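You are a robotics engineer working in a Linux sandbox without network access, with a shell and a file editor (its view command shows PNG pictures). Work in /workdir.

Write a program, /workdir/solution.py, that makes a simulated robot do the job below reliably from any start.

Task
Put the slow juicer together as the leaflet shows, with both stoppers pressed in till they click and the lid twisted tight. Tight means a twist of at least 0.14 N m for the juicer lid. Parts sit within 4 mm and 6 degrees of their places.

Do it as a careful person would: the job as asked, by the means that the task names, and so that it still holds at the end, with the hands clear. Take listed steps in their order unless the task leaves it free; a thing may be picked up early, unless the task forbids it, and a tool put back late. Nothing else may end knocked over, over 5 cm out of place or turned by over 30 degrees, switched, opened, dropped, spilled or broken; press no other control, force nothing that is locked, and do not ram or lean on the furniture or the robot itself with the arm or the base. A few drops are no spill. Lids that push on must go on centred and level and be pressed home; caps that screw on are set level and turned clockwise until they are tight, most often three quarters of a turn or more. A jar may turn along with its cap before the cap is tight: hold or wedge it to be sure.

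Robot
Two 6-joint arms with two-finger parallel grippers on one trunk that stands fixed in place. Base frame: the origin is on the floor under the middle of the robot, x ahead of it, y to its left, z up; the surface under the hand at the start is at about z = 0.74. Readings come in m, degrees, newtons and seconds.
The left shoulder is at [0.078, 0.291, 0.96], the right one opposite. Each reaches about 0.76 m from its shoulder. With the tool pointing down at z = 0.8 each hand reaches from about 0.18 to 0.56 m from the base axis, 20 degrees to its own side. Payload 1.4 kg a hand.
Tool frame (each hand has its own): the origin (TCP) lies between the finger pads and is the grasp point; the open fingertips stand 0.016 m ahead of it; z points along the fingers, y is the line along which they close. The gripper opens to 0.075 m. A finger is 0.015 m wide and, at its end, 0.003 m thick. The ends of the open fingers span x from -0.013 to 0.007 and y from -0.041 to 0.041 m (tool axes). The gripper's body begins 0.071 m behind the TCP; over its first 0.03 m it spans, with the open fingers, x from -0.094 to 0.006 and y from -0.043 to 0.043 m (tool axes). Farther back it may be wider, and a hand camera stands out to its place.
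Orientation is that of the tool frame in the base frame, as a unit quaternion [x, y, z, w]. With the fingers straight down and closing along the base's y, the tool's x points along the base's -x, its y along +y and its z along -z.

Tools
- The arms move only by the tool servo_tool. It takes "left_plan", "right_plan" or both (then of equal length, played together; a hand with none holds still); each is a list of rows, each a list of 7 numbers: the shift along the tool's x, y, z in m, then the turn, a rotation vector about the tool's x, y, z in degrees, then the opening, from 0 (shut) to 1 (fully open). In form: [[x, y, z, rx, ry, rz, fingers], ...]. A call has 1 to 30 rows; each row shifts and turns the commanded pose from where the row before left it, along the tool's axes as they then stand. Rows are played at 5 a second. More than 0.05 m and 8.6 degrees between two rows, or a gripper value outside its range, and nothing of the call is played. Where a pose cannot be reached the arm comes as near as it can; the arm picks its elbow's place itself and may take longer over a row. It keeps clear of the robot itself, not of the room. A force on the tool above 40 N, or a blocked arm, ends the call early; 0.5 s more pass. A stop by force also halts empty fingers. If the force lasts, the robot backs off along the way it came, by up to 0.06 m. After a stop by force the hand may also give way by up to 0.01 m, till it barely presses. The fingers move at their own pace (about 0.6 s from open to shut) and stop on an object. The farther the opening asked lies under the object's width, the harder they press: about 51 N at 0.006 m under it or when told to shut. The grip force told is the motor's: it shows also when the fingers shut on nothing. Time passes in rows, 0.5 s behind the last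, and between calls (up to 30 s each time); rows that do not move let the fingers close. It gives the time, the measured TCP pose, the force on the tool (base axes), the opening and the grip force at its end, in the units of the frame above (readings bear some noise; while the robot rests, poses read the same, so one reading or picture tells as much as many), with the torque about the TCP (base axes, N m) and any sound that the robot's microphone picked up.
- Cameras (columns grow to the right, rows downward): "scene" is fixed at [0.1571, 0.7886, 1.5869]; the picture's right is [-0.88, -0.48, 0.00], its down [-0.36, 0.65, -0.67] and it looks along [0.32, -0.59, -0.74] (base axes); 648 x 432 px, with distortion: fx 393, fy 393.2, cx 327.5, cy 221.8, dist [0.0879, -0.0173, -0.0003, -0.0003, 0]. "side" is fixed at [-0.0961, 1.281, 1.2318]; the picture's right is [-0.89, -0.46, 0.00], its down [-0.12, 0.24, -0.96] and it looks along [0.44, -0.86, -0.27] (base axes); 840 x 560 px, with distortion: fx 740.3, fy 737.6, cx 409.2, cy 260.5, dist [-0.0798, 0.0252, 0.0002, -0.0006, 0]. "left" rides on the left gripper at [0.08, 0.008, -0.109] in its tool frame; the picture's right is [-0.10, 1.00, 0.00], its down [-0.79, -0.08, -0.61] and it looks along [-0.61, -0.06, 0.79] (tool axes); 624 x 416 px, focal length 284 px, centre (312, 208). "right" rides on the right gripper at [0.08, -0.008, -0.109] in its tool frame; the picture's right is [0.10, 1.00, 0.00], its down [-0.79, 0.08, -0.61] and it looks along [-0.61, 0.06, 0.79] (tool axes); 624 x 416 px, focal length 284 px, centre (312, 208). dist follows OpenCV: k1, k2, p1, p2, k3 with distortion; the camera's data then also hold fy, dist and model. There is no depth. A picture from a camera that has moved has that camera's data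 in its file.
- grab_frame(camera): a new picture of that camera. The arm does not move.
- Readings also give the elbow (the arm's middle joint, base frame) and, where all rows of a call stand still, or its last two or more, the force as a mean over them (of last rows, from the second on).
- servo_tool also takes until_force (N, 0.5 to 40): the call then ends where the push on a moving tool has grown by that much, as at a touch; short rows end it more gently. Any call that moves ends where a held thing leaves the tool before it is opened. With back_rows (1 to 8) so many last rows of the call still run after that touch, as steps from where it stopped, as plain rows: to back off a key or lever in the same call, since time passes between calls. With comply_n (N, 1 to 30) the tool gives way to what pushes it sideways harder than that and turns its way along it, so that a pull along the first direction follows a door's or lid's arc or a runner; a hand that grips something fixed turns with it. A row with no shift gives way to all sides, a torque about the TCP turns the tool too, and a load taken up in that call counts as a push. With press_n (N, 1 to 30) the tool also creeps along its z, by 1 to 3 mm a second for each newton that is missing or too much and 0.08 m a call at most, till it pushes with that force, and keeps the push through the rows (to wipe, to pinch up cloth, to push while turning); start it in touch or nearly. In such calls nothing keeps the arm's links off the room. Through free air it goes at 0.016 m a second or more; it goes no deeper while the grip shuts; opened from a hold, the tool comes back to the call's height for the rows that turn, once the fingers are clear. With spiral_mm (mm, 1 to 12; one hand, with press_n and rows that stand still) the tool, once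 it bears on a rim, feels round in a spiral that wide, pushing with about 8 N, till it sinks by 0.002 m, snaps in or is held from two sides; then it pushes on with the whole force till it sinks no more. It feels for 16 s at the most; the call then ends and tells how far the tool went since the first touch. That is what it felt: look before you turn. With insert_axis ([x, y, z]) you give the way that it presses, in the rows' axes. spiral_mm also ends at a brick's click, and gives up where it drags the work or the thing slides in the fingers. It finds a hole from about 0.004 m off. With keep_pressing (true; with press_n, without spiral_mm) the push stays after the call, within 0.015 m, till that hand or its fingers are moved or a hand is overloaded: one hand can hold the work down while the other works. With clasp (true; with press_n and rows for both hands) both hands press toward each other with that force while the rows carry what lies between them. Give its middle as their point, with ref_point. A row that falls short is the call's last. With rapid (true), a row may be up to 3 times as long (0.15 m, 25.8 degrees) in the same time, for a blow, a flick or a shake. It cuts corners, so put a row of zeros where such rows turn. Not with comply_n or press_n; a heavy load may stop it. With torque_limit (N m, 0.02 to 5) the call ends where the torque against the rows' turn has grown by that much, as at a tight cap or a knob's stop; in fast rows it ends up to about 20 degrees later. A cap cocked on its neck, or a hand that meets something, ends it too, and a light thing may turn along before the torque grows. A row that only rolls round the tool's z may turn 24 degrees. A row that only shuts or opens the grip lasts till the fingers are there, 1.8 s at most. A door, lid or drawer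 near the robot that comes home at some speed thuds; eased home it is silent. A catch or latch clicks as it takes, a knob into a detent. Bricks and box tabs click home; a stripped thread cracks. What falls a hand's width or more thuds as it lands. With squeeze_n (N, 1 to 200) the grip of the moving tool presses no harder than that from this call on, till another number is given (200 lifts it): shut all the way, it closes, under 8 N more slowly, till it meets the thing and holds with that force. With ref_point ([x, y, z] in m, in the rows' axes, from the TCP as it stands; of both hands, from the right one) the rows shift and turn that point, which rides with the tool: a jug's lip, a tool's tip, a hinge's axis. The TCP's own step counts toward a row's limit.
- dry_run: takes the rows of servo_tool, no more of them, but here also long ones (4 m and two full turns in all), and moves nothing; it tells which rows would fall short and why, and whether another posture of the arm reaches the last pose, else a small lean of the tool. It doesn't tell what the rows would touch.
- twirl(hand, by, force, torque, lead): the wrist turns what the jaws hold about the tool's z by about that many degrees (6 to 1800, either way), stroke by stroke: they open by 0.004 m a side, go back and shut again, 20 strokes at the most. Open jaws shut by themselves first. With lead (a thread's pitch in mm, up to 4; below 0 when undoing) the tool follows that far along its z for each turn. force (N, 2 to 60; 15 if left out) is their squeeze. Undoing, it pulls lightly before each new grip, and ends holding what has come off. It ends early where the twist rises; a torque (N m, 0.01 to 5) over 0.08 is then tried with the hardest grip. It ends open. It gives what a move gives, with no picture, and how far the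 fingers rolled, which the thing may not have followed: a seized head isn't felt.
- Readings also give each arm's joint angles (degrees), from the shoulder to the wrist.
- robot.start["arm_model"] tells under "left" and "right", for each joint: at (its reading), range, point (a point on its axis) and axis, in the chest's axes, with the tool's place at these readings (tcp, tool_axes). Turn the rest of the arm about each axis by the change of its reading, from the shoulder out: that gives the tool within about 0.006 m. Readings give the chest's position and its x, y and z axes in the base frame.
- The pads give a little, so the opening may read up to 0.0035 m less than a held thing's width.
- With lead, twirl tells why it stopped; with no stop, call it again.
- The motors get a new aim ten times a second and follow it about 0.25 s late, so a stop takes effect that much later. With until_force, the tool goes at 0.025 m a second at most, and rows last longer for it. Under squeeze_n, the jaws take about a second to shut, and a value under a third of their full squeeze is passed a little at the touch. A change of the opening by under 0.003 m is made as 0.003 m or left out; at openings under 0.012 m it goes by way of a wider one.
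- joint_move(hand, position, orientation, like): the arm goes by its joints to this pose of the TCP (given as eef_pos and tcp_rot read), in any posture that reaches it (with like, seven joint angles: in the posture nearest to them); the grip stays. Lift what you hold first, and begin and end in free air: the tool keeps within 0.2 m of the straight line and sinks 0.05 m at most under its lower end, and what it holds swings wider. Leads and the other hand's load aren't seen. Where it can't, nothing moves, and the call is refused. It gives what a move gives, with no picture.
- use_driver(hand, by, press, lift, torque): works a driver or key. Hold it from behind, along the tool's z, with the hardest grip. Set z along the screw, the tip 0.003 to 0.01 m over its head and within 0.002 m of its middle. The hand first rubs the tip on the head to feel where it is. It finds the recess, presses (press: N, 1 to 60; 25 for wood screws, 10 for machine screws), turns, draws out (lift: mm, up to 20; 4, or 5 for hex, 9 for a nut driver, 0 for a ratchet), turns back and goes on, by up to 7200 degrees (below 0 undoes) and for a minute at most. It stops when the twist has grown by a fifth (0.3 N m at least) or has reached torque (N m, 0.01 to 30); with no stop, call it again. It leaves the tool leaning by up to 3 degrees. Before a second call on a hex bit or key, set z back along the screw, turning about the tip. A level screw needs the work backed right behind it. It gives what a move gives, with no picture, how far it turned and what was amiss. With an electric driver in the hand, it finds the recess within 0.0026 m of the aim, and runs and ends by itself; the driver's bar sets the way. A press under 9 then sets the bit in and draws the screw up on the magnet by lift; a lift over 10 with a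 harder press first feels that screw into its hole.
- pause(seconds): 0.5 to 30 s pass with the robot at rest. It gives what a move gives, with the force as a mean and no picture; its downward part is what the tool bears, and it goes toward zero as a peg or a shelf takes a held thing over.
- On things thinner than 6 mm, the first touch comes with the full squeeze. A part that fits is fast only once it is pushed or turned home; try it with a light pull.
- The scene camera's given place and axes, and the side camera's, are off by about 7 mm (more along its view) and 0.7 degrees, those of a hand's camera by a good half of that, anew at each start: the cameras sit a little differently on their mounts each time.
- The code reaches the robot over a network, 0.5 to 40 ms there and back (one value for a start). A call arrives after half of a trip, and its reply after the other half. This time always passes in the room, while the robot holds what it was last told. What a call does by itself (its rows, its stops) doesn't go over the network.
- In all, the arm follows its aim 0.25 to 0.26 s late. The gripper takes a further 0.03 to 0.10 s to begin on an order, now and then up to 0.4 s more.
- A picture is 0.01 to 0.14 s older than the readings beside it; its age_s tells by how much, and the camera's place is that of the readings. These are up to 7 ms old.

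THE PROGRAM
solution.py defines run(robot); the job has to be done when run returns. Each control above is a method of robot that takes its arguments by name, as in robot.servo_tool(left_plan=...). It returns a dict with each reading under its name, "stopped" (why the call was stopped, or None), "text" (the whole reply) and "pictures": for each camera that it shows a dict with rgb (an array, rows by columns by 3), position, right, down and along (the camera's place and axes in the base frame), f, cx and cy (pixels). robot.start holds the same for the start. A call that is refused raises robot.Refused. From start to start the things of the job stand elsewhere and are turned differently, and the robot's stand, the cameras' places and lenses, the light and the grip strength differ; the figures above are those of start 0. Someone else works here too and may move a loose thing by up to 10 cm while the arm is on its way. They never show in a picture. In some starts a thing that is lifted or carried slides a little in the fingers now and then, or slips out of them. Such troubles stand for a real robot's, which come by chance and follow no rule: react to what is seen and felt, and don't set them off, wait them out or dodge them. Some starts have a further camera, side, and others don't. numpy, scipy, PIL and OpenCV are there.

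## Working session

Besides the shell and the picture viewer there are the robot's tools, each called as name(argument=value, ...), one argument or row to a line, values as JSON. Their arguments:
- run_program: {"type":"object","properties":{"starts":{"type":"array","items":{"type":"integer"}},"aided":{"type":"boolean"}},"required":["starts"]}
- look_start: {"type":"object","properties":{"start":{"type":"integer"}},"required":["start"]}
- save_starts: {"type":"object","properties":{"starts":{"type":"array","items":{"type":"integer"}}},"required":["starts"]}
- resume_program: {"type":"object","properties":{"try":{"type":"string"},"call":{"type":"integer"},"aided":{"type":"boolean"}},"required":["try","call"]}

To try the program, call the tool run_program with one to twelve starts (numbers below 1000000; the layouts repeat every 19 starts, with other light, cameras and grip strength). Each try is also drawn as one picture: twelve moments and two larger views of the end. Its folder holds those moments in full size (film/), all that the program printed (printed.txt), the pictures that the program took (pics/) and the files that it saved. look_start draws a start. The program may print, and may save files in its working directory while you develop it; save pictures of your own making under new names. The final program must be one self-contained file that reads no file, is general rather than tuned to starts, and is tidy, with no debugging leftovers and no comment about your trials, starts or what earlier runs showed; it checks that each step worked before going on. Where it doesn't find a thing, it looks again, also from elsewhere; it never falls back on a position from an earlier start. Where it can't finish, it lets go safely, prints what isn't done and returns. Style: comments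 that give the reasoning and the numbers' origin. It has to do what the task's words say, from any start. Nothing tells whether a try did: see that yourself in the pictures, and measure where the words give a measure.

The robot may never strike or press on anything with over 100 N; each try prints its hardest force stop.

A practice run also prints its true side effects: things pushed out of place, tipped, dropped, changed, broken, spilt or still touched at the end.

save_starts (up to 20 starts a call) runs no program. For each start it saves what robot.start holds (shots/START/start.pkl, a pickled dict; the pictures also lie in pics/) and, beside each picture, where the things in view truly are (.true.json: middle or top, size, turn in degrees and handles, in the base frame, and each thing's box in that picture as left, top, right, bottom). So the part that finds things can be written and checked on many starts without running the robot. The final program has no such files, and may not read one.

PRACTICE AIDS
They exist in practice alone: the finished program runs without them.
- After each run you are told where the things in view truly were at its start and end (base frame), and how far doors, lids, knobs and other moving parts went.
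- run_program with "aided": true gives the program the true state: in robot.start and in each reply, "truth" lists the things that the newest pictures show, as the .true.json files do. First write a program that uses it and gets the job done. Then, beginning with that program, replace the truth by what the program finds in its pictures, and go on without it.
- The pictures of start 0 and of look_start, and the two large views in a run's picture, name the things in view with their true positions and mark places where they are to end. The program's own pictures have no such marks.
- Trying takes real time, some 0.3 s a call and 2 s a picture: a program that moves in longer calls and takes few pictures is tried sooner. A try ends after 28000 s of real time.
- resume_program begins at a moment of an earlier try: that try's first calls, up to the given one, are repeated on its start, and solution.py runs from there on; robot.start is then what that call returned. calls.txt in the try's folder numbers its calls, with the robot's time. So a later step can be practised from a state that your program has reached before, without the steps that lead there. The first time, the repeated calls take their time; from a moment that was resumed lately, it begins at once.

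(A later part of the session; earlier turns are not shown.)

```bash
cd /workdir && cat src/i_job.py
```

```text
# ---------------------------------------------------------------------------
# Taking, carrying and leaving a part.
# ---------------------------------------------------------------------------

# How far a part may shift as the fingers shut or open, and between two looks on its seat.
IN_HAND, SEATED = spread(1.5, 1.5, 1.5, 1.5), spread(1, 1, 1, 1)


def confirm(hand, part):
    """Updates a standing part's pose from the hand's camera, which may also show that it has gone."""
    fit = hand.look(part)
    if fit.support > 15 and not fit.good and fit.quality < 0.38:  # any edges at all: a bare place gives up to 0.31
        raise Lost(f"the {part.name} isn't where it was")


def confirm_turn(hand, cage):
    """From afar the cage's thin bars hardly show, and its rings fit at any turn. So all turns are tried from near."""
    before, view = cage.pose(), cage.world.view(hand.name)
    find(cage, [view], [(0, before @ turn(Z, yaw * DEG)) for yaw in range(-80, 81, 20)], SURE)
    cage.known = True
    if abs(yaw_of(inv(before) @ cage.pose())) > 10 * DEG:
        raise Trouble("the cage has been turned")


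def inspect(hand, part):
    """Finds how a part has come to rest, from other sides if the hand's first picture shows too little of it."""
    world, others = part.world, look_round(part, part.pose(), 0.14, 3)
    fits = (world.study(view, part) for view in chain([world.view(hand.name)], others))
    wanted = 3 if part.name == "juice cup" else 1  # one picture leaves the clear cup's range in doubt by 4 mm
    if not list(islice((fit for fit in fits if fit.good and fit.support > 20), wanted)):
        raise Lost(f"the {part.name} isn't where it was put")


def confirm_held(hand, part):
    """Updates a held part's pose. It may have slid a good way, or out of the fingers."""
    if hand.gap < NO_GAP:
        raise Dropped(f"the {part.name} isn't in the fingers")
    if not hand.look(part).good:
        hand.world.fit_part(hand.world.view(hand.name), part, 7)


def approach(part, carry, spare):
    """Brings the open hand to where it is to grip."""
    hand = carry.hand
    if not np.isfinite(carry.cost):
        raise NoWay(f"no hand can take the {part.name} to its place")
    go_to(hand.other, *PARKED)
    hand.opening = opening_for(carry.grip, spare)
    hand.travel(hand.joints_for(backed_off(carry.grasp(part), 50 * MM))[0])
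    # Someone may move the part up to the last moment, so there is a look before each move and before the grip.
    confirm(hand, part)
    check_table(hand)
    if part.name == "cage":
        confirm_turn(hand, part)
    for distances in (24,), (9, 0):
        for distance in distances:
            hand.steer(backed_off(carry.grasp(part), distance * MM))
        confirm(hand, part)
    if hand.line_up(carry.grasp(part), 1.5 * MM) > 4 * MM:
        raise Trouble(f"the {hand.name} hand doesn't get to the {part.name}")


def shut_on(part, carry, squeeze):
    hand, opening = carry.hand, carry.hand.opening
    with suppress(Trouble):  # stopped or not, the gap tells whether the part is held
        hand.fingers(0, squeeze_n=squeeze)
        if hand.gap > carry.grip.width + 3 * MM:  # a light squeeze can't drag the fingertips over the table
            hand.slide(raised(carry.grasp(part), 1.5 * MM))
    if hand.gap < NO_GAP or not -4 * MM < hand.gap - carry.grip.width < 5 * MM:  # the pads give by up to 3.5 mm
        hand.fingers(opening)
        raise Lost(f"the fingers have missed the {part.name}")


def take(part, carry):
    hand = carry.hand
    approach(part, carry, spare_for(part))
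    shut_on(part, carry, part.step.squeeze)
    part.put(part.pose(), IN_HAND, hand)
    hand.load = part


def descend(part, carry, rest):
    """Lowers the held part to that height over its goal. False if it is held up sooner.

    The force reading is mostly friction, so a touch is told by the tool staying behind. In steps of 6 mm the
    soft arm then presses with some 10 N."""
    start, end = carry.height(part), rest - 1.5 * MM
    for height in np.linspace(start, end, int(np.ceil(abs(start - end) / (6 * MM))) + 1)[1:]:
        carry.hand.slide(carry.tool(part, height))
        if carry.height(part) > height + 4 * MM:
            carry.hand.wiggle()
            if carry.height(part) > height + 4 * MM:
                break
    confirm_held(carry.hand, part)
    return carry.height(part) < rest + 2.5 * MM and lean_of(inv(carry.goal(part)) @ straightened(part)) < 8 * DEG


# Where a part is tried if it is held up on a rim, in mm ahead of and beside where its seat is seen.
# The fits leave up to 2 mm across the camera's view and twice that along it.
TRIES = [(0, 0)] + sorted(((0.9 * i, 1.8 * j) for i in range(-6, 7) for j in (-1, 0, 1) if (i + j) % 2 == 0),
                          key=lambda place: np.hypot(place[0] / 2, place[1]))[:15]


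def bring(part, carry):
    """Lifts the held part, carries it to its goal and lowers it there; on its seat, also pushes or turns it home."""
    hand, step = carry.hand, part.step
    over, entry, rest = np.array([step.over, step.entry, step.rest] if carry.spot is None else [20, 3, 0]) * MM
    hand.back_off(lift_for(part), raised)
    confirm_held(hand, part)
    hand.travel(hand.joints_for(carry.tool(part, over + 15 * MM))[0])
    confirm_held(hand, part)
    check_table(hand)
    hand.steer(carry.tool(part, entry + 11 * MM))
    pushes = 0
    for ahead, beside in np.array(TRIES) * MM:
        x, y = hand.pose()[:2, Y]
        attempt = carry._replace(aside=(ahead * y + beside * x, beside * y - ahead * x))
        hand.steer(attempt.tool(part, entry + 7 * MM))
        confirm_held(hand, part)
        if hand.line_up(attempt.tool(part, entry + 3 * MM), 1 * MM, level=True) > 5 * MM:
            break  # something holds the hand off
        if not descend(part, attempt, rest):
            entry = min(entry, carry.height(part))
            part.world.shake()
        elif carry.spot is not None or finish(part, carry):
            return
        else:
            pushes += 1
        hand.back_off(6 * MM, raised)
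        if pushes == 3:  # then the grip is more likely at fault than the place
            break
    raise Trouble(f"the {part.name} doesn't go down")


def let_go(part, carry):
    hand, pose = carry.hand, part.pose()
    hand.relax()
    hand.fingers(opening_for(carry.grip, 5 * MM))
    hand.load = None
    if carry.spot is None:
        part.world.shake()
        lean = max(1.5, 1 * MM / part.shape.ball()[1] / DEG)  # on a small part, a millimetre is several degrees
        part.put(pose, spread(1.5, 2.5, lean, 1.5), part.world.parts[part.step.support], SEATED)
    elif lean_of(carry.spot) > 20 * DEG:
        part.put(pose, 3 * LYING, play=LYING)
    else:
        part.put(shift(*pose[:2, 3], TABLE) @ turn(Z, yaw_of(pose)), spread(2, 0.15, 0.15, 2), play=STANDING)


# ---------------------------------------------------------------------------
# The parts that need more than setting down.
# ---------------------------------------------------------------------------

def push_seal_home(part, carry):
    """The seal is tight all the way down the shaft. Pushed off its middle it cocks, so it stays in the grip."""
    hand = carry.hand
    hand.fingers(0, squeeze_n=30)
    if hand.gap < 22 * MM:  # it is squashed flat unless it is on the shaft
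        hand.fingers(0, squeeze_n=part.step.squeeze)
        return False
    part.put(straightened(part), IN_HAND, hand)  # from here on the shaft guides it
    for force in 6, 10, 14, 20, 26, 32:
        hand.slide(carry.tool(part, max(carry.height(part) - 8 * MM, 0)), pace=4 * MM, push=(0, 0, -force))
        if hand.force[Z] > 25:  # the most that a push fit takes
            break
    hand.fingers(0, squeeze_n=12)  # now it can swivel between the pads, and the push lays it flat on the bowl's floor
    return True


def click_stopper(part, carry):
    """Pushed straight down, a spout tips the bowl from 11 N on. So the push leans toward the bowl's foot, and
    the sideways share comes first, as it has to take up the bowl's play."""
    world, hand = part.world, carry.hand
    clicks, inward = world.clicks, unit((world.parts["bowl"].pose() - seat_of(part))[:3, 3] * [1, 1, 0])
    for across, down in (8, 4), (10, 11), (11, 16), (13, 21), (16, 26), (19, 32):
        hand.slide(carry.tool(part, 0), pace=3 * MM, push=across * inward - [0, 0, down])
        part.done = world.clicks > clicks
        if part.done or norm(hand.force) > 30:
            break
    return part.done


def strokes(part, carry, stride, count):
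    """Turns the held part clockwise under a light push and yields at each stride; regrips where the arm ends."""
    hand = carry.hand
    grasp = inv(shift(*part.pose()[:3, 3])) @ hand.pose()
    part.put(part.pose(), IN_HAND, part.world.parts[part.step.support])

    def tool(angle):
        return shift(*part.pose()[:3, 3]) @ turn(Z, -angle) @ grasp

    def farthest(angle, way):
        """The angle up to which the hand can turn that way, with some room left for new estimates."""
        angles = angle + way * np.arange(2, 41) * 5 * DEG
        q, room = hand.joints_for(tool(angles))
        free = (room > 3 * DEG) & (hand.clearance(q, opening_for(carry.grip, 5 * MM)) > 1 * MM)
        return np.r_[angle, angles][np.cumprod(free).sum()]

    first = 0
    for _ in range(count):
        last = farthest(first, 1)
        angles = np.linspace(first, last, int(np.ceil((last - first) / stride)) + 1)
        for angle, advance in zip(angles, np.diff(angles, prepend=first)):
            hand.slide(tool(angle), push=(0, 0, -6))  # enough to keep the loose bowl from rocking
            part.turned += advance
            yield
        hand.relax()
        hand.fingers(opening_for(carry.grip, 5 * MM))
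        first = farthest(last, -1)
        hand.play(hand.aim_for(tool(last + (first - last) * share)) for share in eased((last - first) / (5 * DEG)))
        hand.look(part)
        hand.line_up(tool(first), 1.5 * MM)
        hand.fingers(0, squeeze_n=part.step.squeeze)


def key_auger(part, carry):
    """The auger's socket is a hexagon: it drops onto the shaft once in 60 degrees."""
    hand, top = carry.hand, carry.hand.pose()[Z, 3]
    grasp = part.pose()[:3, 3] - hand.pose()[:3, 3]
    for _ in strokes(part, carry, 7 * DEG, 4):
        if hand.pose()[Z, 3] < top - 4 * MM:
            part.put(raised(part.pose(), hand.pose()[Z, 3] + grasp[Z] - part.pose()[Z, 3]), IN_HAND, hand)
            carry = carry._replace(yaw=yaw_of(inv(seat_of(part)) @ part.pose()))
            descend(part, carry, 0)
            hand.slide(carry.tool(part, 0), push=(0, 0, -10))
            return True
    raise Trouble("the auger doesn't drop onto the shaft")


def tighten_lid(part, carry):
    """The thread runs at under 0.1 N m for half a turn and then ends hard.

    Beyond that the fingers slip on the chute and tip the bowl, hence the short strides and the stop at once."""
    hand, binding = carry.hand, 0
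    for _ in strokes(part, carry, 8 * DEG, 10):
        twist = hand.torque + np.cross(hand.pose()[:3, 3] - part.pose()[:3, 3], hand.force)
        # The 0.14 N m asked for, and the joints' friction of up to 0.15 N m that the reading may include.
        hard = twist[Z] > 0.38
        if hard and part.turned > 135 * DEG:
            part.done = True
            return True
        binding = binding + 1 if hard else 0
        if binding == 3:
            raise Trouble("the lid binds before the end of its thread")
    raise Trouble("the lid doesn't get tight")


FINISH = {"seal": push_seal_home, "auger": key_auger, "pulp stopper": click_stopper, "juice stopper": click_stopper,
          "lid": tighten_lid}
FELT = ("pulp stopper", "juice stopper", "lid")  # a picture can't tell that these are home


def finish(part, carry):
    """Pushes or turns a part home if it needs that. False if it doesn't go in here."""
    if part.name in FINISH:
        if not FINISH[part.name](part, carry):
            return False
        # Under such a load the arm bends by up to a centimetre, which its readings don't show.
        height = 0 if part.done else max(offset_of(part)[Z], 0)
        part.put(raised(seat_of(part), height), IN_HAND, carry.hand)
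    return True
```

```bash
cd /workdir && cat src/k_run.py src/h_look.py src/g_plan.py
```

```text
# ---------------------------------------------------------------------------
# The job.
# ---------------------------------------------------------------------------

def seated(part):
    """The task allows 4 mm and 6 degrees; the rest is for what the pictures may be off."""
    pose = inv(seat_of(part)) @ part.pose()
    twist = abs(wrap(yaw_of(pose), part.step.period * DEG)) * (part.step.period >= 180)
    # The auger comes to lie right on the seal, so a seal with an edge that isn't quite down is worth another push.
    edge = pose[Z, 3] + part.shape.radius * lean_of(pose)
    proud = part.name == "seal" and edge > (1.2 + 0.3 * part.failures) * MM
    return norm(pose[:3, 3]) < 3.5 * MM and max(lean_of(pose), twist) < 5 * DEG and not proud


def judge(part):
    """Notes whether a part that has just been seen is in its place. From then on it goes along with its support."""
    if part.name not in FELT and seated(part):
        part.done = True
        if part.parent is None:
            part.put(part.pose(), SEATED, part.world.parts[part.step.support])


def move(part, carry):
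    """One carry, to the seat or to another place on the table."""
    origin = part.pose()
    take(part, carry)
    try:
        if stuck(part):
            finish(part, carry._replace(yaw=yaw_of(inv(seat_of(part)) @ part.pose())))
        else:
            bring(part, carry)
    except Lost:
        raise
    except Trouble:
        part.failures += 1
        if part.parent is carry.hand and not stuck(part):
            carry = plan_way_out(part, carry, origin)
            bring(part, carry)
    let_go(part, carry)
    carry.hand.back_off(50 * MM)
    if part.failures > 1 and carry.spot is not None:  # it may not stand the way it seems to
        relocate(part)
    elif not part.done:
        inspect(carry.hand, part)
        judge(part)
        part.failures += carry.spot is None and not part.done


def release(hand, lower):
    """Gets rid of the load after all else has failed; if it is still held, only once it rests on something."""
    part = hand.load
    with suppress(Trouble):
        if lower:
            height = apply(part.pose(), part.shape.skin)[:, Z].min() - TABLE
            descend(part, Carry(0, hand, None, 0, 0, raised(part.pose(), -height)), 0)
    part.put(part.pose(), IN_HAND)
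    hand.load = None
    hand.fingers(min(hand.gap + 10 * MM, FULL_GAP))


def make_room(part):
    """Moves the nearest loose part aside, if it is so near that it may be in the fingers' way."""
    skin = apply(part.pose(), part.shape.skin)
    gaps = {other: other.shape.distance(apply(inv(other.pose()), skin)).min() for other in part.world.known_parts()
            if other.step and other.parent is None and other is not part}
    if min(gaps.values(), default=1) < 0.04:
        with suppress(Trouble):
            persist(min(gaps, key=gaps.get), plan_aside, 2)


def persist(part, plan, tries=12):
    """Carries a part by that plan till it is in its place, or aside. Mishaps that may repeat count as failures."""
    for _ in range(tries):
        before = part.pose()
        try:
            move(part, plan(part))
            if plan is plan_aside:
                return
        except Trouble as trouble:
            holders = [hand for hand in part.world.arms if hand.load]
            for hand in holders:
                release(hand, not isinstance(trouble, Lost))
            if holders or isinstance(trouble, Lost) and not spotted(part):
                relocate(part)
            elif not isinstance(trouble, Lost):
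                with suppress(Trouble):
                    moved_parts(part.world)
            part.failures += not holders and norm((part.pose() - before)[:3, 3]) < 0.01
            judge(part)
            if isinstance(trouble, NoWay) and plan is not plan_aside and part.failures > 1:
                make_room(part)
        if part.done:
            return
    raise Trouble(f"the {part.name} doesn't get into its place")


def plan_first(part):
    """As long as the base is bare it can be drawn nearer, also when someone has just moved it away."""
    bring_within_reach(part.world)
    return plan_carry(part)


def run(robot):
    world = World(robot)
    try:
        survey(world)
        for number, name in enumerate(STEPS):
            persist(world.parts[name], plan_carry if number else plan_first)
    except Trouble as trouble:
        print(f"Giving up, as {trouble}. Not done:", ", ".join(name for name in STEPS if not world.parts[name].done))
    for hand in world.arms:
        with suppress(Trouble):
            go_to(hand, *PARKED)

# ---------------------------------------------------------------------------
# Looking round.
# ---------------------------------------------------------------------------

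# Poses of the left hand (x, y, z, heading, tilt) from which its camera sees its half of the table from several
# sides; the right hand's are their mirror images. All are at the start's height, well over the parts.
SURVEY = [(0.22, 0.18, 1.01, 10, 10), (0.28, 0.12, 1.0, 50, -5), (0.25, 0.34, 1.01, 30, 5),
          (0.3, 0.36, 1.0, -65, 0), (0.24, 0.47, 1.01, -30, 20), (0.4, 0.4, 1.01, -30, 25),
          (0.46, 0.25, 1.03, 10, 25), (0.46, 0.1, 1.05, -20, 28)]
# Bold things are sought first: they calibrate the arms, and what they explain can't mislead the later searches.
SEARCH_ORDER = ["base", "hopper", "screen", "pulp cup", "pusher", "auger", "sieve", "lid", "pulp stopper",
                "juice stopper", "seal", "cage", "bowl", "leaflet", "juice cup"]
SURE = 0.42  # fit quality: the right part gives 0.45 to 0.7, a similar one in its place up to 0.4


def go_to(hand, *pose):
    goal = hand.posture(*pose)
    if hand.length(hand.q, goal) > 0.03:
        hand.travel(goal)


def room_views(world):
    return [world.view(name) for name in world.room_cameras]


def look_round(part, pose, distance, count):
    """Yields pictures from different sides of where the part may be, taken with an empty hand from about that far."""
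    world, target, options = part.world, apply(pose, part.shape.ball()[0]), []
    grids = np.meshgrid(HEADINGS, np.arange(-10, 51, 10) * DEG, distance * np.array([1, 1.3, 1.7]))
    heading, tilt, far = (grid.ravel() for grid in grids)
    tools = tool_at(*target, heading, tilt) @ shift(0.33 * far - 0.044, 0, -far)  # between fingertips and picture's rim
    for hand in world.arms:
        (q, room), eyes = hand.joints_for(tools), (tools @ hand.mount)[:, :3, 3]
        costs = far / distance + abs(tilt - 10 * DEG) + 0.5 * hand.length(hand.q, q)
        costs += 2 * world.hidden(apply(pose, (0, 0, part.shape.height)), eyes, part)
        usable = np.flatnonzero(room > 3 * DEG)
        for i in usable[hand.clearance(q[usable], hand.opening, later=True) > 0.025] if len(usable) else ():
            options.append([costs[i], hand, q[i], unit(eyes[i] - target)])
    for _ in range(count if options else 0):
        _, hand, q, side = min(options, key=lambda option: option[0])
        for option in options:
            option[0] += 3 * np.exp(-norm(option[3] - side) / 0.3) + 0.3 * (option[1] is not hand)
        try:
            go_to(hand.other, *PARKED)
            hand.travel(q)
        except Trouble:
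            continue
        yield world.view(hand.name)


def tour(world):
    """Pictures of the whole table from all cameras."""
    for hand in world.arms:
        hand.opening = 4 * MM  # nearly shut, the fingers hide least
        go_to(hand, *PARKED)
    views = room_views(world)
    for hand in world.arms:
        for pose in SURVEY:
            with suppress(Trouble):
                go_to(hand, *pose)
                views.append(world.view(hand.name))
        go_to(hand, *PARKED)
    return views


def studied(world, views):
    for view in views:
        world.study(view)
        yield view


def tell_way_up(cage, views):
    """The cage fits nearly as well upside down, as its rings differ by 5 mm only. So both ways are tried alike."""
    views = views + list(studied(cage.world, look_round(cage, cage.pose(), 0.17, 2)))
    flipped = cage.pose() @ shift(z=cage.shape.height) @ turn(X, np.pi)
    find(cage, views, [(0, cage.pose()), (0, flipped)], 0)


def seek(part, views, area, fallen=False, guesses=()):
    """Looks again for a part that isn't known: closer at the likeliest places, each time content with less.

    Shadows and the table's edges can outvote it, so in one round many more places are tried."""
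    world, views = part.world, list(views)
    for needed, count in (SURE, 5), (0.37, 40), (0.32, 5):
        for _, pose in likely_poses(part, views, area, fallen)[:1 if needed == SURE else 2]:
            views += studied(world, look_round(part, pose, 0.17, 2))
        if find(part, views, likely_poses(part, views, area, fallen, count) + list(guesses), needed):
            if fallen and part.name == "cage":
                tell_way_up(part, views)
            return
        if area is not WHOLE_TABLE:
            area = WHOLE_TABLE
            views += studied(world, tour(world))
    raise Trouble(f"the {part.name} is nowhere to be seen")


def survey(world):
    for hand in world.arms:
        world.fit_fingers(world.view(hand.name, world.robot.start["pictures"][hand.name]))
    views, parts = tour(world), [world.parts[name] for name in SEARCH_ORDER]
    for part in parts:
        if not find(part, views, likely_poses(part, views, WHOLE_TABLE), SURE) and part is world.base:
            seek(part, views, WHOLE_TABLE)
    for part in parts:
        if part.step and not part.known and not find(part, views, likely_poses(part, views, WHOLE_TABLE), SURE):
            seek(part, views, WHOLE_TABLE)
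    world.table = footprint(np.vstack([apply(part.pose(), part.shape.skin) for part in parts if part.step]))


def around(part):
    return part.pose()[:2, 3] + [[-0.16], [0.16]]  # a part is moved by 10 cm at the most, and few roll farther


def spotted(part):
    """Tries to find a part that may have been moved without moving an arm, as it may be right by a hand."""
    world, missed, part.known = part.world, part.missed, False
    views = room_views(world) + [world.view(hand.name) for hand in world.arms]
    found = find(part, views, likely_poses(part, views, around(part)) + [(0.5, part.pose())], SURE)
    part.known, part.missed = True, 0 if found else missed
    return found


def relocate(part):
    """Looks all round for a part that has been moved or dropped. Both hands have to be empty."""
    world, last, part.known = part.world, part.pose(), False
    for hand in world.arms:
        with suppress(Trouble):
            hand.back_off(TABLE + 0.15 - hand.pose()[Z, 3])
    # It may have stayed where it was, or have fallen or sunk onto its seat.
    over_seat, guesses = part.step and norm(offset_of(part)[:2]) < 0.03, [(0.5, last)]
    if part.step:
        guesses += [(0.5, seat_of(part))] + [(0.5, raised(last, -offset_of(part)[Z]))] * bool(over_seat)
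    views = list(studied(world, look_round(part, last if over_seat else shift(*last[:2, 3], TABLE), 0.22, 4)))
    seek(part, views + room_views(world), around(part), part.step is not None, guesses)


def moved_parts(world):
    """Finds anew what the room cameras miss on the table. Returns the parts that have gone elsewhere."""
    for view in room_views(world):
        world.study(view)
    moved = []
    for part in world.known_parts():
        if part.missed and part.parent is None:
            before, empty_handed = part.pose(), not any(hand.load for hand in world.arms)
            if not spotted(part) and part.missed > 2 and empty_handed and not part.hard_to_see:
                relocate(part)
                part.hard_to_see = norm((part.pose() - before)[:3, 3]) < 0.01
                raise Trouble(f"the {part.name} had to be looked for")
            moved += [part] * bool(norm((part.pose() - before)[:3, 3]) > 0.01)
    return moved


def check_table(hand):
    """Someone may move a loose thing while an arm is on its way. If it is the base or near the hand, plans are off."""
    for part in moved_parts(hand.world):
        if part is hand.world.base or norm((part.pose() - hand.pose())[:2, 3]) < 0.15 + part.shape.radius:
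            raise Trouble(f"the {part.name} has been moved")

# ---------------------------------------------------------------------------
# Choosing hand and grip. The arms are short for this table, so most grips have to be tilted.
# ---------------------------------------------------------------------------

TILTS = np.arange(-30, 86, 5) * DEG
HEADINGS = np.arange(0, 360, 10) * DEG
PAD, PAD_RADIUS = np.array([-2, 0, 9]) * MM, 7.5 * MM  # the largest circle on a fingertip, in tool axes
Grip = namedtuple("Grip", "tool width cost")  # the tool's pose in the part's axes, at heading 0


def has_fallen(part):
    return lean_of(part.pose()) > 20 * DEG


def grips_for(part, tilts=TILTS):
    holds = part.step.holds if part.step else RING_HOLDS
    if has_fallen(part):
        holds = holds + FALLEN_HOLDS.get(part.name, [])
    # After a failure, grips between the grid's angles and dearer ones get their chance.
    grips, random = [], np.random.default_rng(part.failures)
    twist, tip = random.uniform(-1, 1, 2) * [5 * DEG, 2.5 * DEG] * (part.failures > 0)
    for rank, (width, lowest, wall, past) in enumerate(np.array(holds) * MM):
        for offset in sorted({-wall, wall}):
            for tilt in tilts + tip:
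                height = lowest + PAD_RADIUS * (abs(np.cos(tilt)) + abs(np.sin(tilt)))
                if abs(tilt) > 90 * DEG:  # the part's top may be on the table
                    height = min(height, part.shape.height - 11 * MM)
                tool = turn(Z, twist) @ tool_at(past, offset, height, 0, tilt) @ shift(*-PAD)
                # At about 25 degrees the camera has a good view of both the part and what lies below it.
                cost = rank + ((tilt - 25 * DEG) / (40 * DEG)) ** 2
                grips.append(Grip(tool, width, cost + random.uniform(0, min(1.5 * part.failures, 4))))
    return grips


def opening_for(grip, spare):
    return min(grip.width + 2 * spare, FULL_GAP)


def stance_costs(hand, part, pose, grips, rise, spare, any_yaw=False):
    """Cost of taking or leaving the part at this pose, for each grip and heading; infinite where it can't be.

    The hand has to fit there open by spare a side, to back off, and to rise with the part. It had better have
    room to spare, a straight wrist and a camera that sees the part."""
    if part is hand.world.parts["seal"] and pose[Z, 3] > TABLE + 0.1:
        pose = raised(pose, 6 * MM)  # on the last bit down into the bowl, the fingers may brush its rim
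    itself = [] if any_yaw else [(part.shape, pose)]
    costs = np.full((len(grips), len(HEADINGS)), np.inf)
    tools = pose @ turn(Z, HEADINGS) @ np.array([grip.tool for grip in grips])[:, None]
    widths = np.array([grip.width for grip in grips])
    for grip in {grip.width: grip for grip in grips}.values():
        g, h = np.nonzero((widths == grip.width)[:, None] & (hand.joints_for(tools)[1] > 0))
        room, gap = np.full(len(g), np.inf), np.full(len(g), np.inf)
        moves = [(backed_off, distance * MM) for distance in (0, 12, 28, 50)]
        moves += [(raised, height) for height in np.linspace(rise, 0, int(rise / 0.03) + 1, endpoint=False)]
        for move, distance in moves:
            if not len(g):
                break
            q, joint_room = hand.joints_for(move(tools[g, h], distance))
            if move is raised:
                free = hand.clearance(q, grip.width, skip=[part], later=True)
            else:
                free = hand.clearance(q, opening_for(grip, spare), skip=[part], extra=itself, later=True)
            room, gap = np.minimum(room, joint_room), np.minimum(gap, free)
            keep = (room > 0) & (gap > 1 * MM)
            g, h, room, gap = g[keep], h[keep], room[keep], gap[keep]
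        swivel = hand.joints_for(tools[g, h])[0][:, 4:] - [np.pi / 2, 0]
        middle = apply(pose, apply(grip.tool, PAD) * [0, 0, 1])
        blind = hand.world.hidden(middle, (tools[g, h] @ hand.mount)[:, :3, 3], part)
        costs[g, h] = 3 * np.exp(-room / (4 * DEG)) + 6 * np.exp(-gap / (2.5 * MM))
        costs[g, h] += 0.3 * (swivel ** 2).sum(1) + 3 * blind
    return costs


def seat_of(part):
    """The part's final pose. Only base and bowl have a yaw that counts."""
    support = part.world.parts[part.step.support]
    seat = support.pose() @ shift(part.step.x * MM, 0, part.step.z * MM)
    if part.name == "sieve" and support.done:  # it has more play than its cup, and can take up half of that one's
        seat = shift(*-offset_of(support)[:2] / 2) @ seat
    return seat


def offset_of(part):
    """Where the part's foot is from its seat, in the room's axes."""
    return part.pose()[:3, 3] - seat_of(part)[:3, 3]


def lift_for(part):
    """How far the part has to go straight up to be free."""
    offset = offset_of(part)
    return max(0.04, (part.step.over + 15) * MM - offset[Z]) if norm(offset[:2]) < 0.02 else 0.04


def spare_for(part):
    """How far the open fingers stay off a part that they are to take; less where there is little room."""
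    return 5 * MM if norm(offset_of(part)[:2]) < 0.02 else 9 * MM


def stuck(part):
    """Whether the part is centred on its seat and may be partly pushed or screwed on."""
    if lean_of(part.pose()) >= STICKING.get(part.name, 0) * DEG:
        return False
    offset = offset_of(part)
    return norm(offset[:2]) < 4 * MM and offset[Z] < (part.step.rest + 4) * MM


def straightened(part):
    """The pose that the hand goes by. It doesn't copy a stuck part's lean: in the bowl there is no room for that."""
    pose = part.pose()
    return shift(*pose[:3, 3]) @ turn(Z, yaw_of(pose)) if stuck(part) else pose


def free_spots(part, count):
    """Places on the table where the part has room, those first that both hands reach well."""
    world, spots = part.world, []
    taken = [footprint(apply(pose, shape.skin)) for shape, pose in world.things(part)] + world.reserved
    for x in np.arange(0.22, 0.66, 0.02):
        for y in np.arange(-0.56, 0.57, 0.02):
            room = min(-cv2.pointPolygonTest(outline, (x, y), True) for outline in taken) - part.shape.radius
            if room > 12 * MM and cv2.pointPolygonTest(world.table, (x, y), True) > 0.5 * part.shape.radius:
                awkward = sorted(abs(norm(hand.shoulder[:2] - (x, y)) - 0.4) for hand in world.arms)
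                spots.append((awkward[0] + 0.5 * awkward[1] - 2 * min(room, 0.06), x, y))
    chosen = []
    for _, *spot in sorted(spots):
        if len(chosen) < count and all(norm(np.subtract(spot, other)) > 0.05 for other in chosen):
            chosen.append(spot)
    return [shift(*spot, TABLE) @ turn(Z, yaw_of(seat_of(part))) for spot in chosen]


class Carry(namedtuple("Carry", "cost hand grip heading yaw spot aside", defaults=[(0, 0)])):
    """Taking a part at a heading in its own axes, and leaving it turned by yaw on a spot, or else on its seat."""

    def grasp(self, part):
        return straightened(part) @ turn(Z, self.heading) @ self.grip.tool

    def goal(self, part):
        return shift(*self.aside) @ (seat_of(part) if self.spot is None else self.spot) @ turn(Z, self.yaw)

    def height(self, part):
        return part.pose()[Z, 3] - self.goal(part)[Z, 3]

    def tool(self, part, height):
        """The tool's pose that puts the part, as it now lies in the hand, this far over the goal."""
        return raised(self.goal(part), height) @ inv(part.pose()) @ self.hand.pose()


def carries(part, grips, takes, leaves, spot=None):
    """The cheapest carry for each yaw, given each hand's stance costs at the two ends."""
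    best, own = [], np.array([[grip.cost] for grip in grips])
    for k, yaw in enumerate(HEADINGS):
        total = own + np.array(takes) + np.roll(leaves, -k, -1)
        a, g, h = np.unravel_index(total.argmin(), total.shape)
        best.append(Carry(total[a, g, h], part.world.arms[a], grips[g], HEADINGS[h], yaw, spot))
    return best


def cheapest(options):
    if not options:
        raise NoWay("there is no room")
    return min(options, key=lambda option: option.cost)


def seat_costs(part, grips):
    rise = (part.step.over + 15) * MM
    return np.array([stance_costs(hand, part, seat_of(part), grips, rise, 5 * MM) for hand in part.world.arms])


def plan_carry(part):
    """The carry to the seat or, if there is no good one, to a spot from which there is."""
    grips, hands, stride = grips_for(part), part.world.arms, part.step.period // 10
    seat = seat_costs(part, grips)
    here = [stance_costs(hand, part, straightened(part), grips, lift_for(part), spare_for(part)) for hand in hands]
    if part.name in TWISTED:  # the more headings a grip has on the seat, the fewer strokes it takes
        seat += 20 / np.maximum(np.isfinite(seat).sum(-1, keepdims=True) - 1, 0.1)
    # A part that is taken as it lies is less well known in the hand, so it had better be stood on the table first.
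    best = cheapest(carries(part, grips, here, seat + 20 * has_fallen(part))[::stride])
    own = np.array([[grip.cost] for grip in grips])
    second_carry = 3  # what one more carry is worth, in the units of the stance costs
    if stuck(part) or np.isfinite(best.cost) and best.cost < (own + here).min() + (own + seat).min() + second_carry:
        return best
    for spot in free_spots(part, 10):
        there = [stance_costs(hand, part, spot, grips, 0.04, 9 * MM, any_yaw=True) for hand in hands]
        onward = np.array([carry.cost for carry in carries(part, grips, there, seat)])
        for k, carry in enumerate(carries(part, grips, here, there, spot)):
            best = cheapest([best, carry._replace(cost=carry.cost + np.roll(onward, k)[::stride].min() + second_carry)])
    return plan_tumble(part) if has_fallen(part) and np.isinf(best.cost) else best


def plan_tumble(part):
    """For a fallen part that the usual tilts can't set up: a carry that can, or that lays it so that one can."""
    grips, options = grips_for(part, np.arange(-175, 180, 10) * DEG), []

    def costs(pose):
        return np.array([stance_costs(hand, part, pose, grips, 0.04, 9 * MM) for hand in part.world.arms])

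    here = costs(part.pose())
    for count, upright in enumerate(free_spots(part, 8) if np.isfinite(here).any() else ()):
        if count > 1 and np.isfinite(cheapest(options).cost):
            break
        standing = costs(upright)
        options += carries(part, grips, here, standing, upright)
        setting_up = np.array([[grip.cost] for grip in grips]) + standing.min(-1, keepdims=True)
        for stance, angle in product(sorted(part.shape.falls, key=lean_of)[:3], HEADINGS[::6]):
            spot = upright @ turn(Z, angle) @ stance
            there = costs(spot)
            carry = cheapest(carries(part, grips, here, there, spot)[::1 if len(part.shape.yaws) == 1 else 18])
            # From upside down it may take a second such carry.
            again = 30 if lean_of(stance) < lean_of(part.pose()) - 20 * DEG else np.inf
            options.append(carry._replace(cost=carry.cost + min((there + setting_up).min(), again) + 20))
    return cheapest(options)


def plan_aside(part):
    """The carry to any free spot."""
    grips, hands = grips_for(part), part.world.arms
    here = [stance_costs(hand, part, part.pose(), grips, 0.04, 9 * MM) for hand in hands]
    options = []
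    for spot in free_spots(part, 4):
        there = [stance_costs(hand, part, spot, grips, 0.04, 9 * MM, any_yaw=True) for hand in hands]
        options += carries(part, grips, here, there, spot)
    return cheapest(options)


def plan_way_out(part, carry, origin):
    """The carry that leaves a held part on the table, with the grip as it is."""
    grip = carry.grip._replace(tool=inv(part.pose()) @ carry.hand.pose())
    spots = free_spots(part, 10) + [origin] * bool(abs(origin[Z, 3] - TABLE) < 2 * MM and lean_of(origin) < 2 * DEG)
    costs = np.array([stance_costs(carry.hand, part, spot, [grip], 0.04, 5 * MM)[0] for spot in spots])
    if not np.isfinite(costs).any():
        raise NoWay(f"there is no place to put the {part.name} down")
    s, h = np.unravel_index(costs.argmin(), costs.shape)
    return carry._replace(spot=spots[s], yaw=HEADINGS[h])
```

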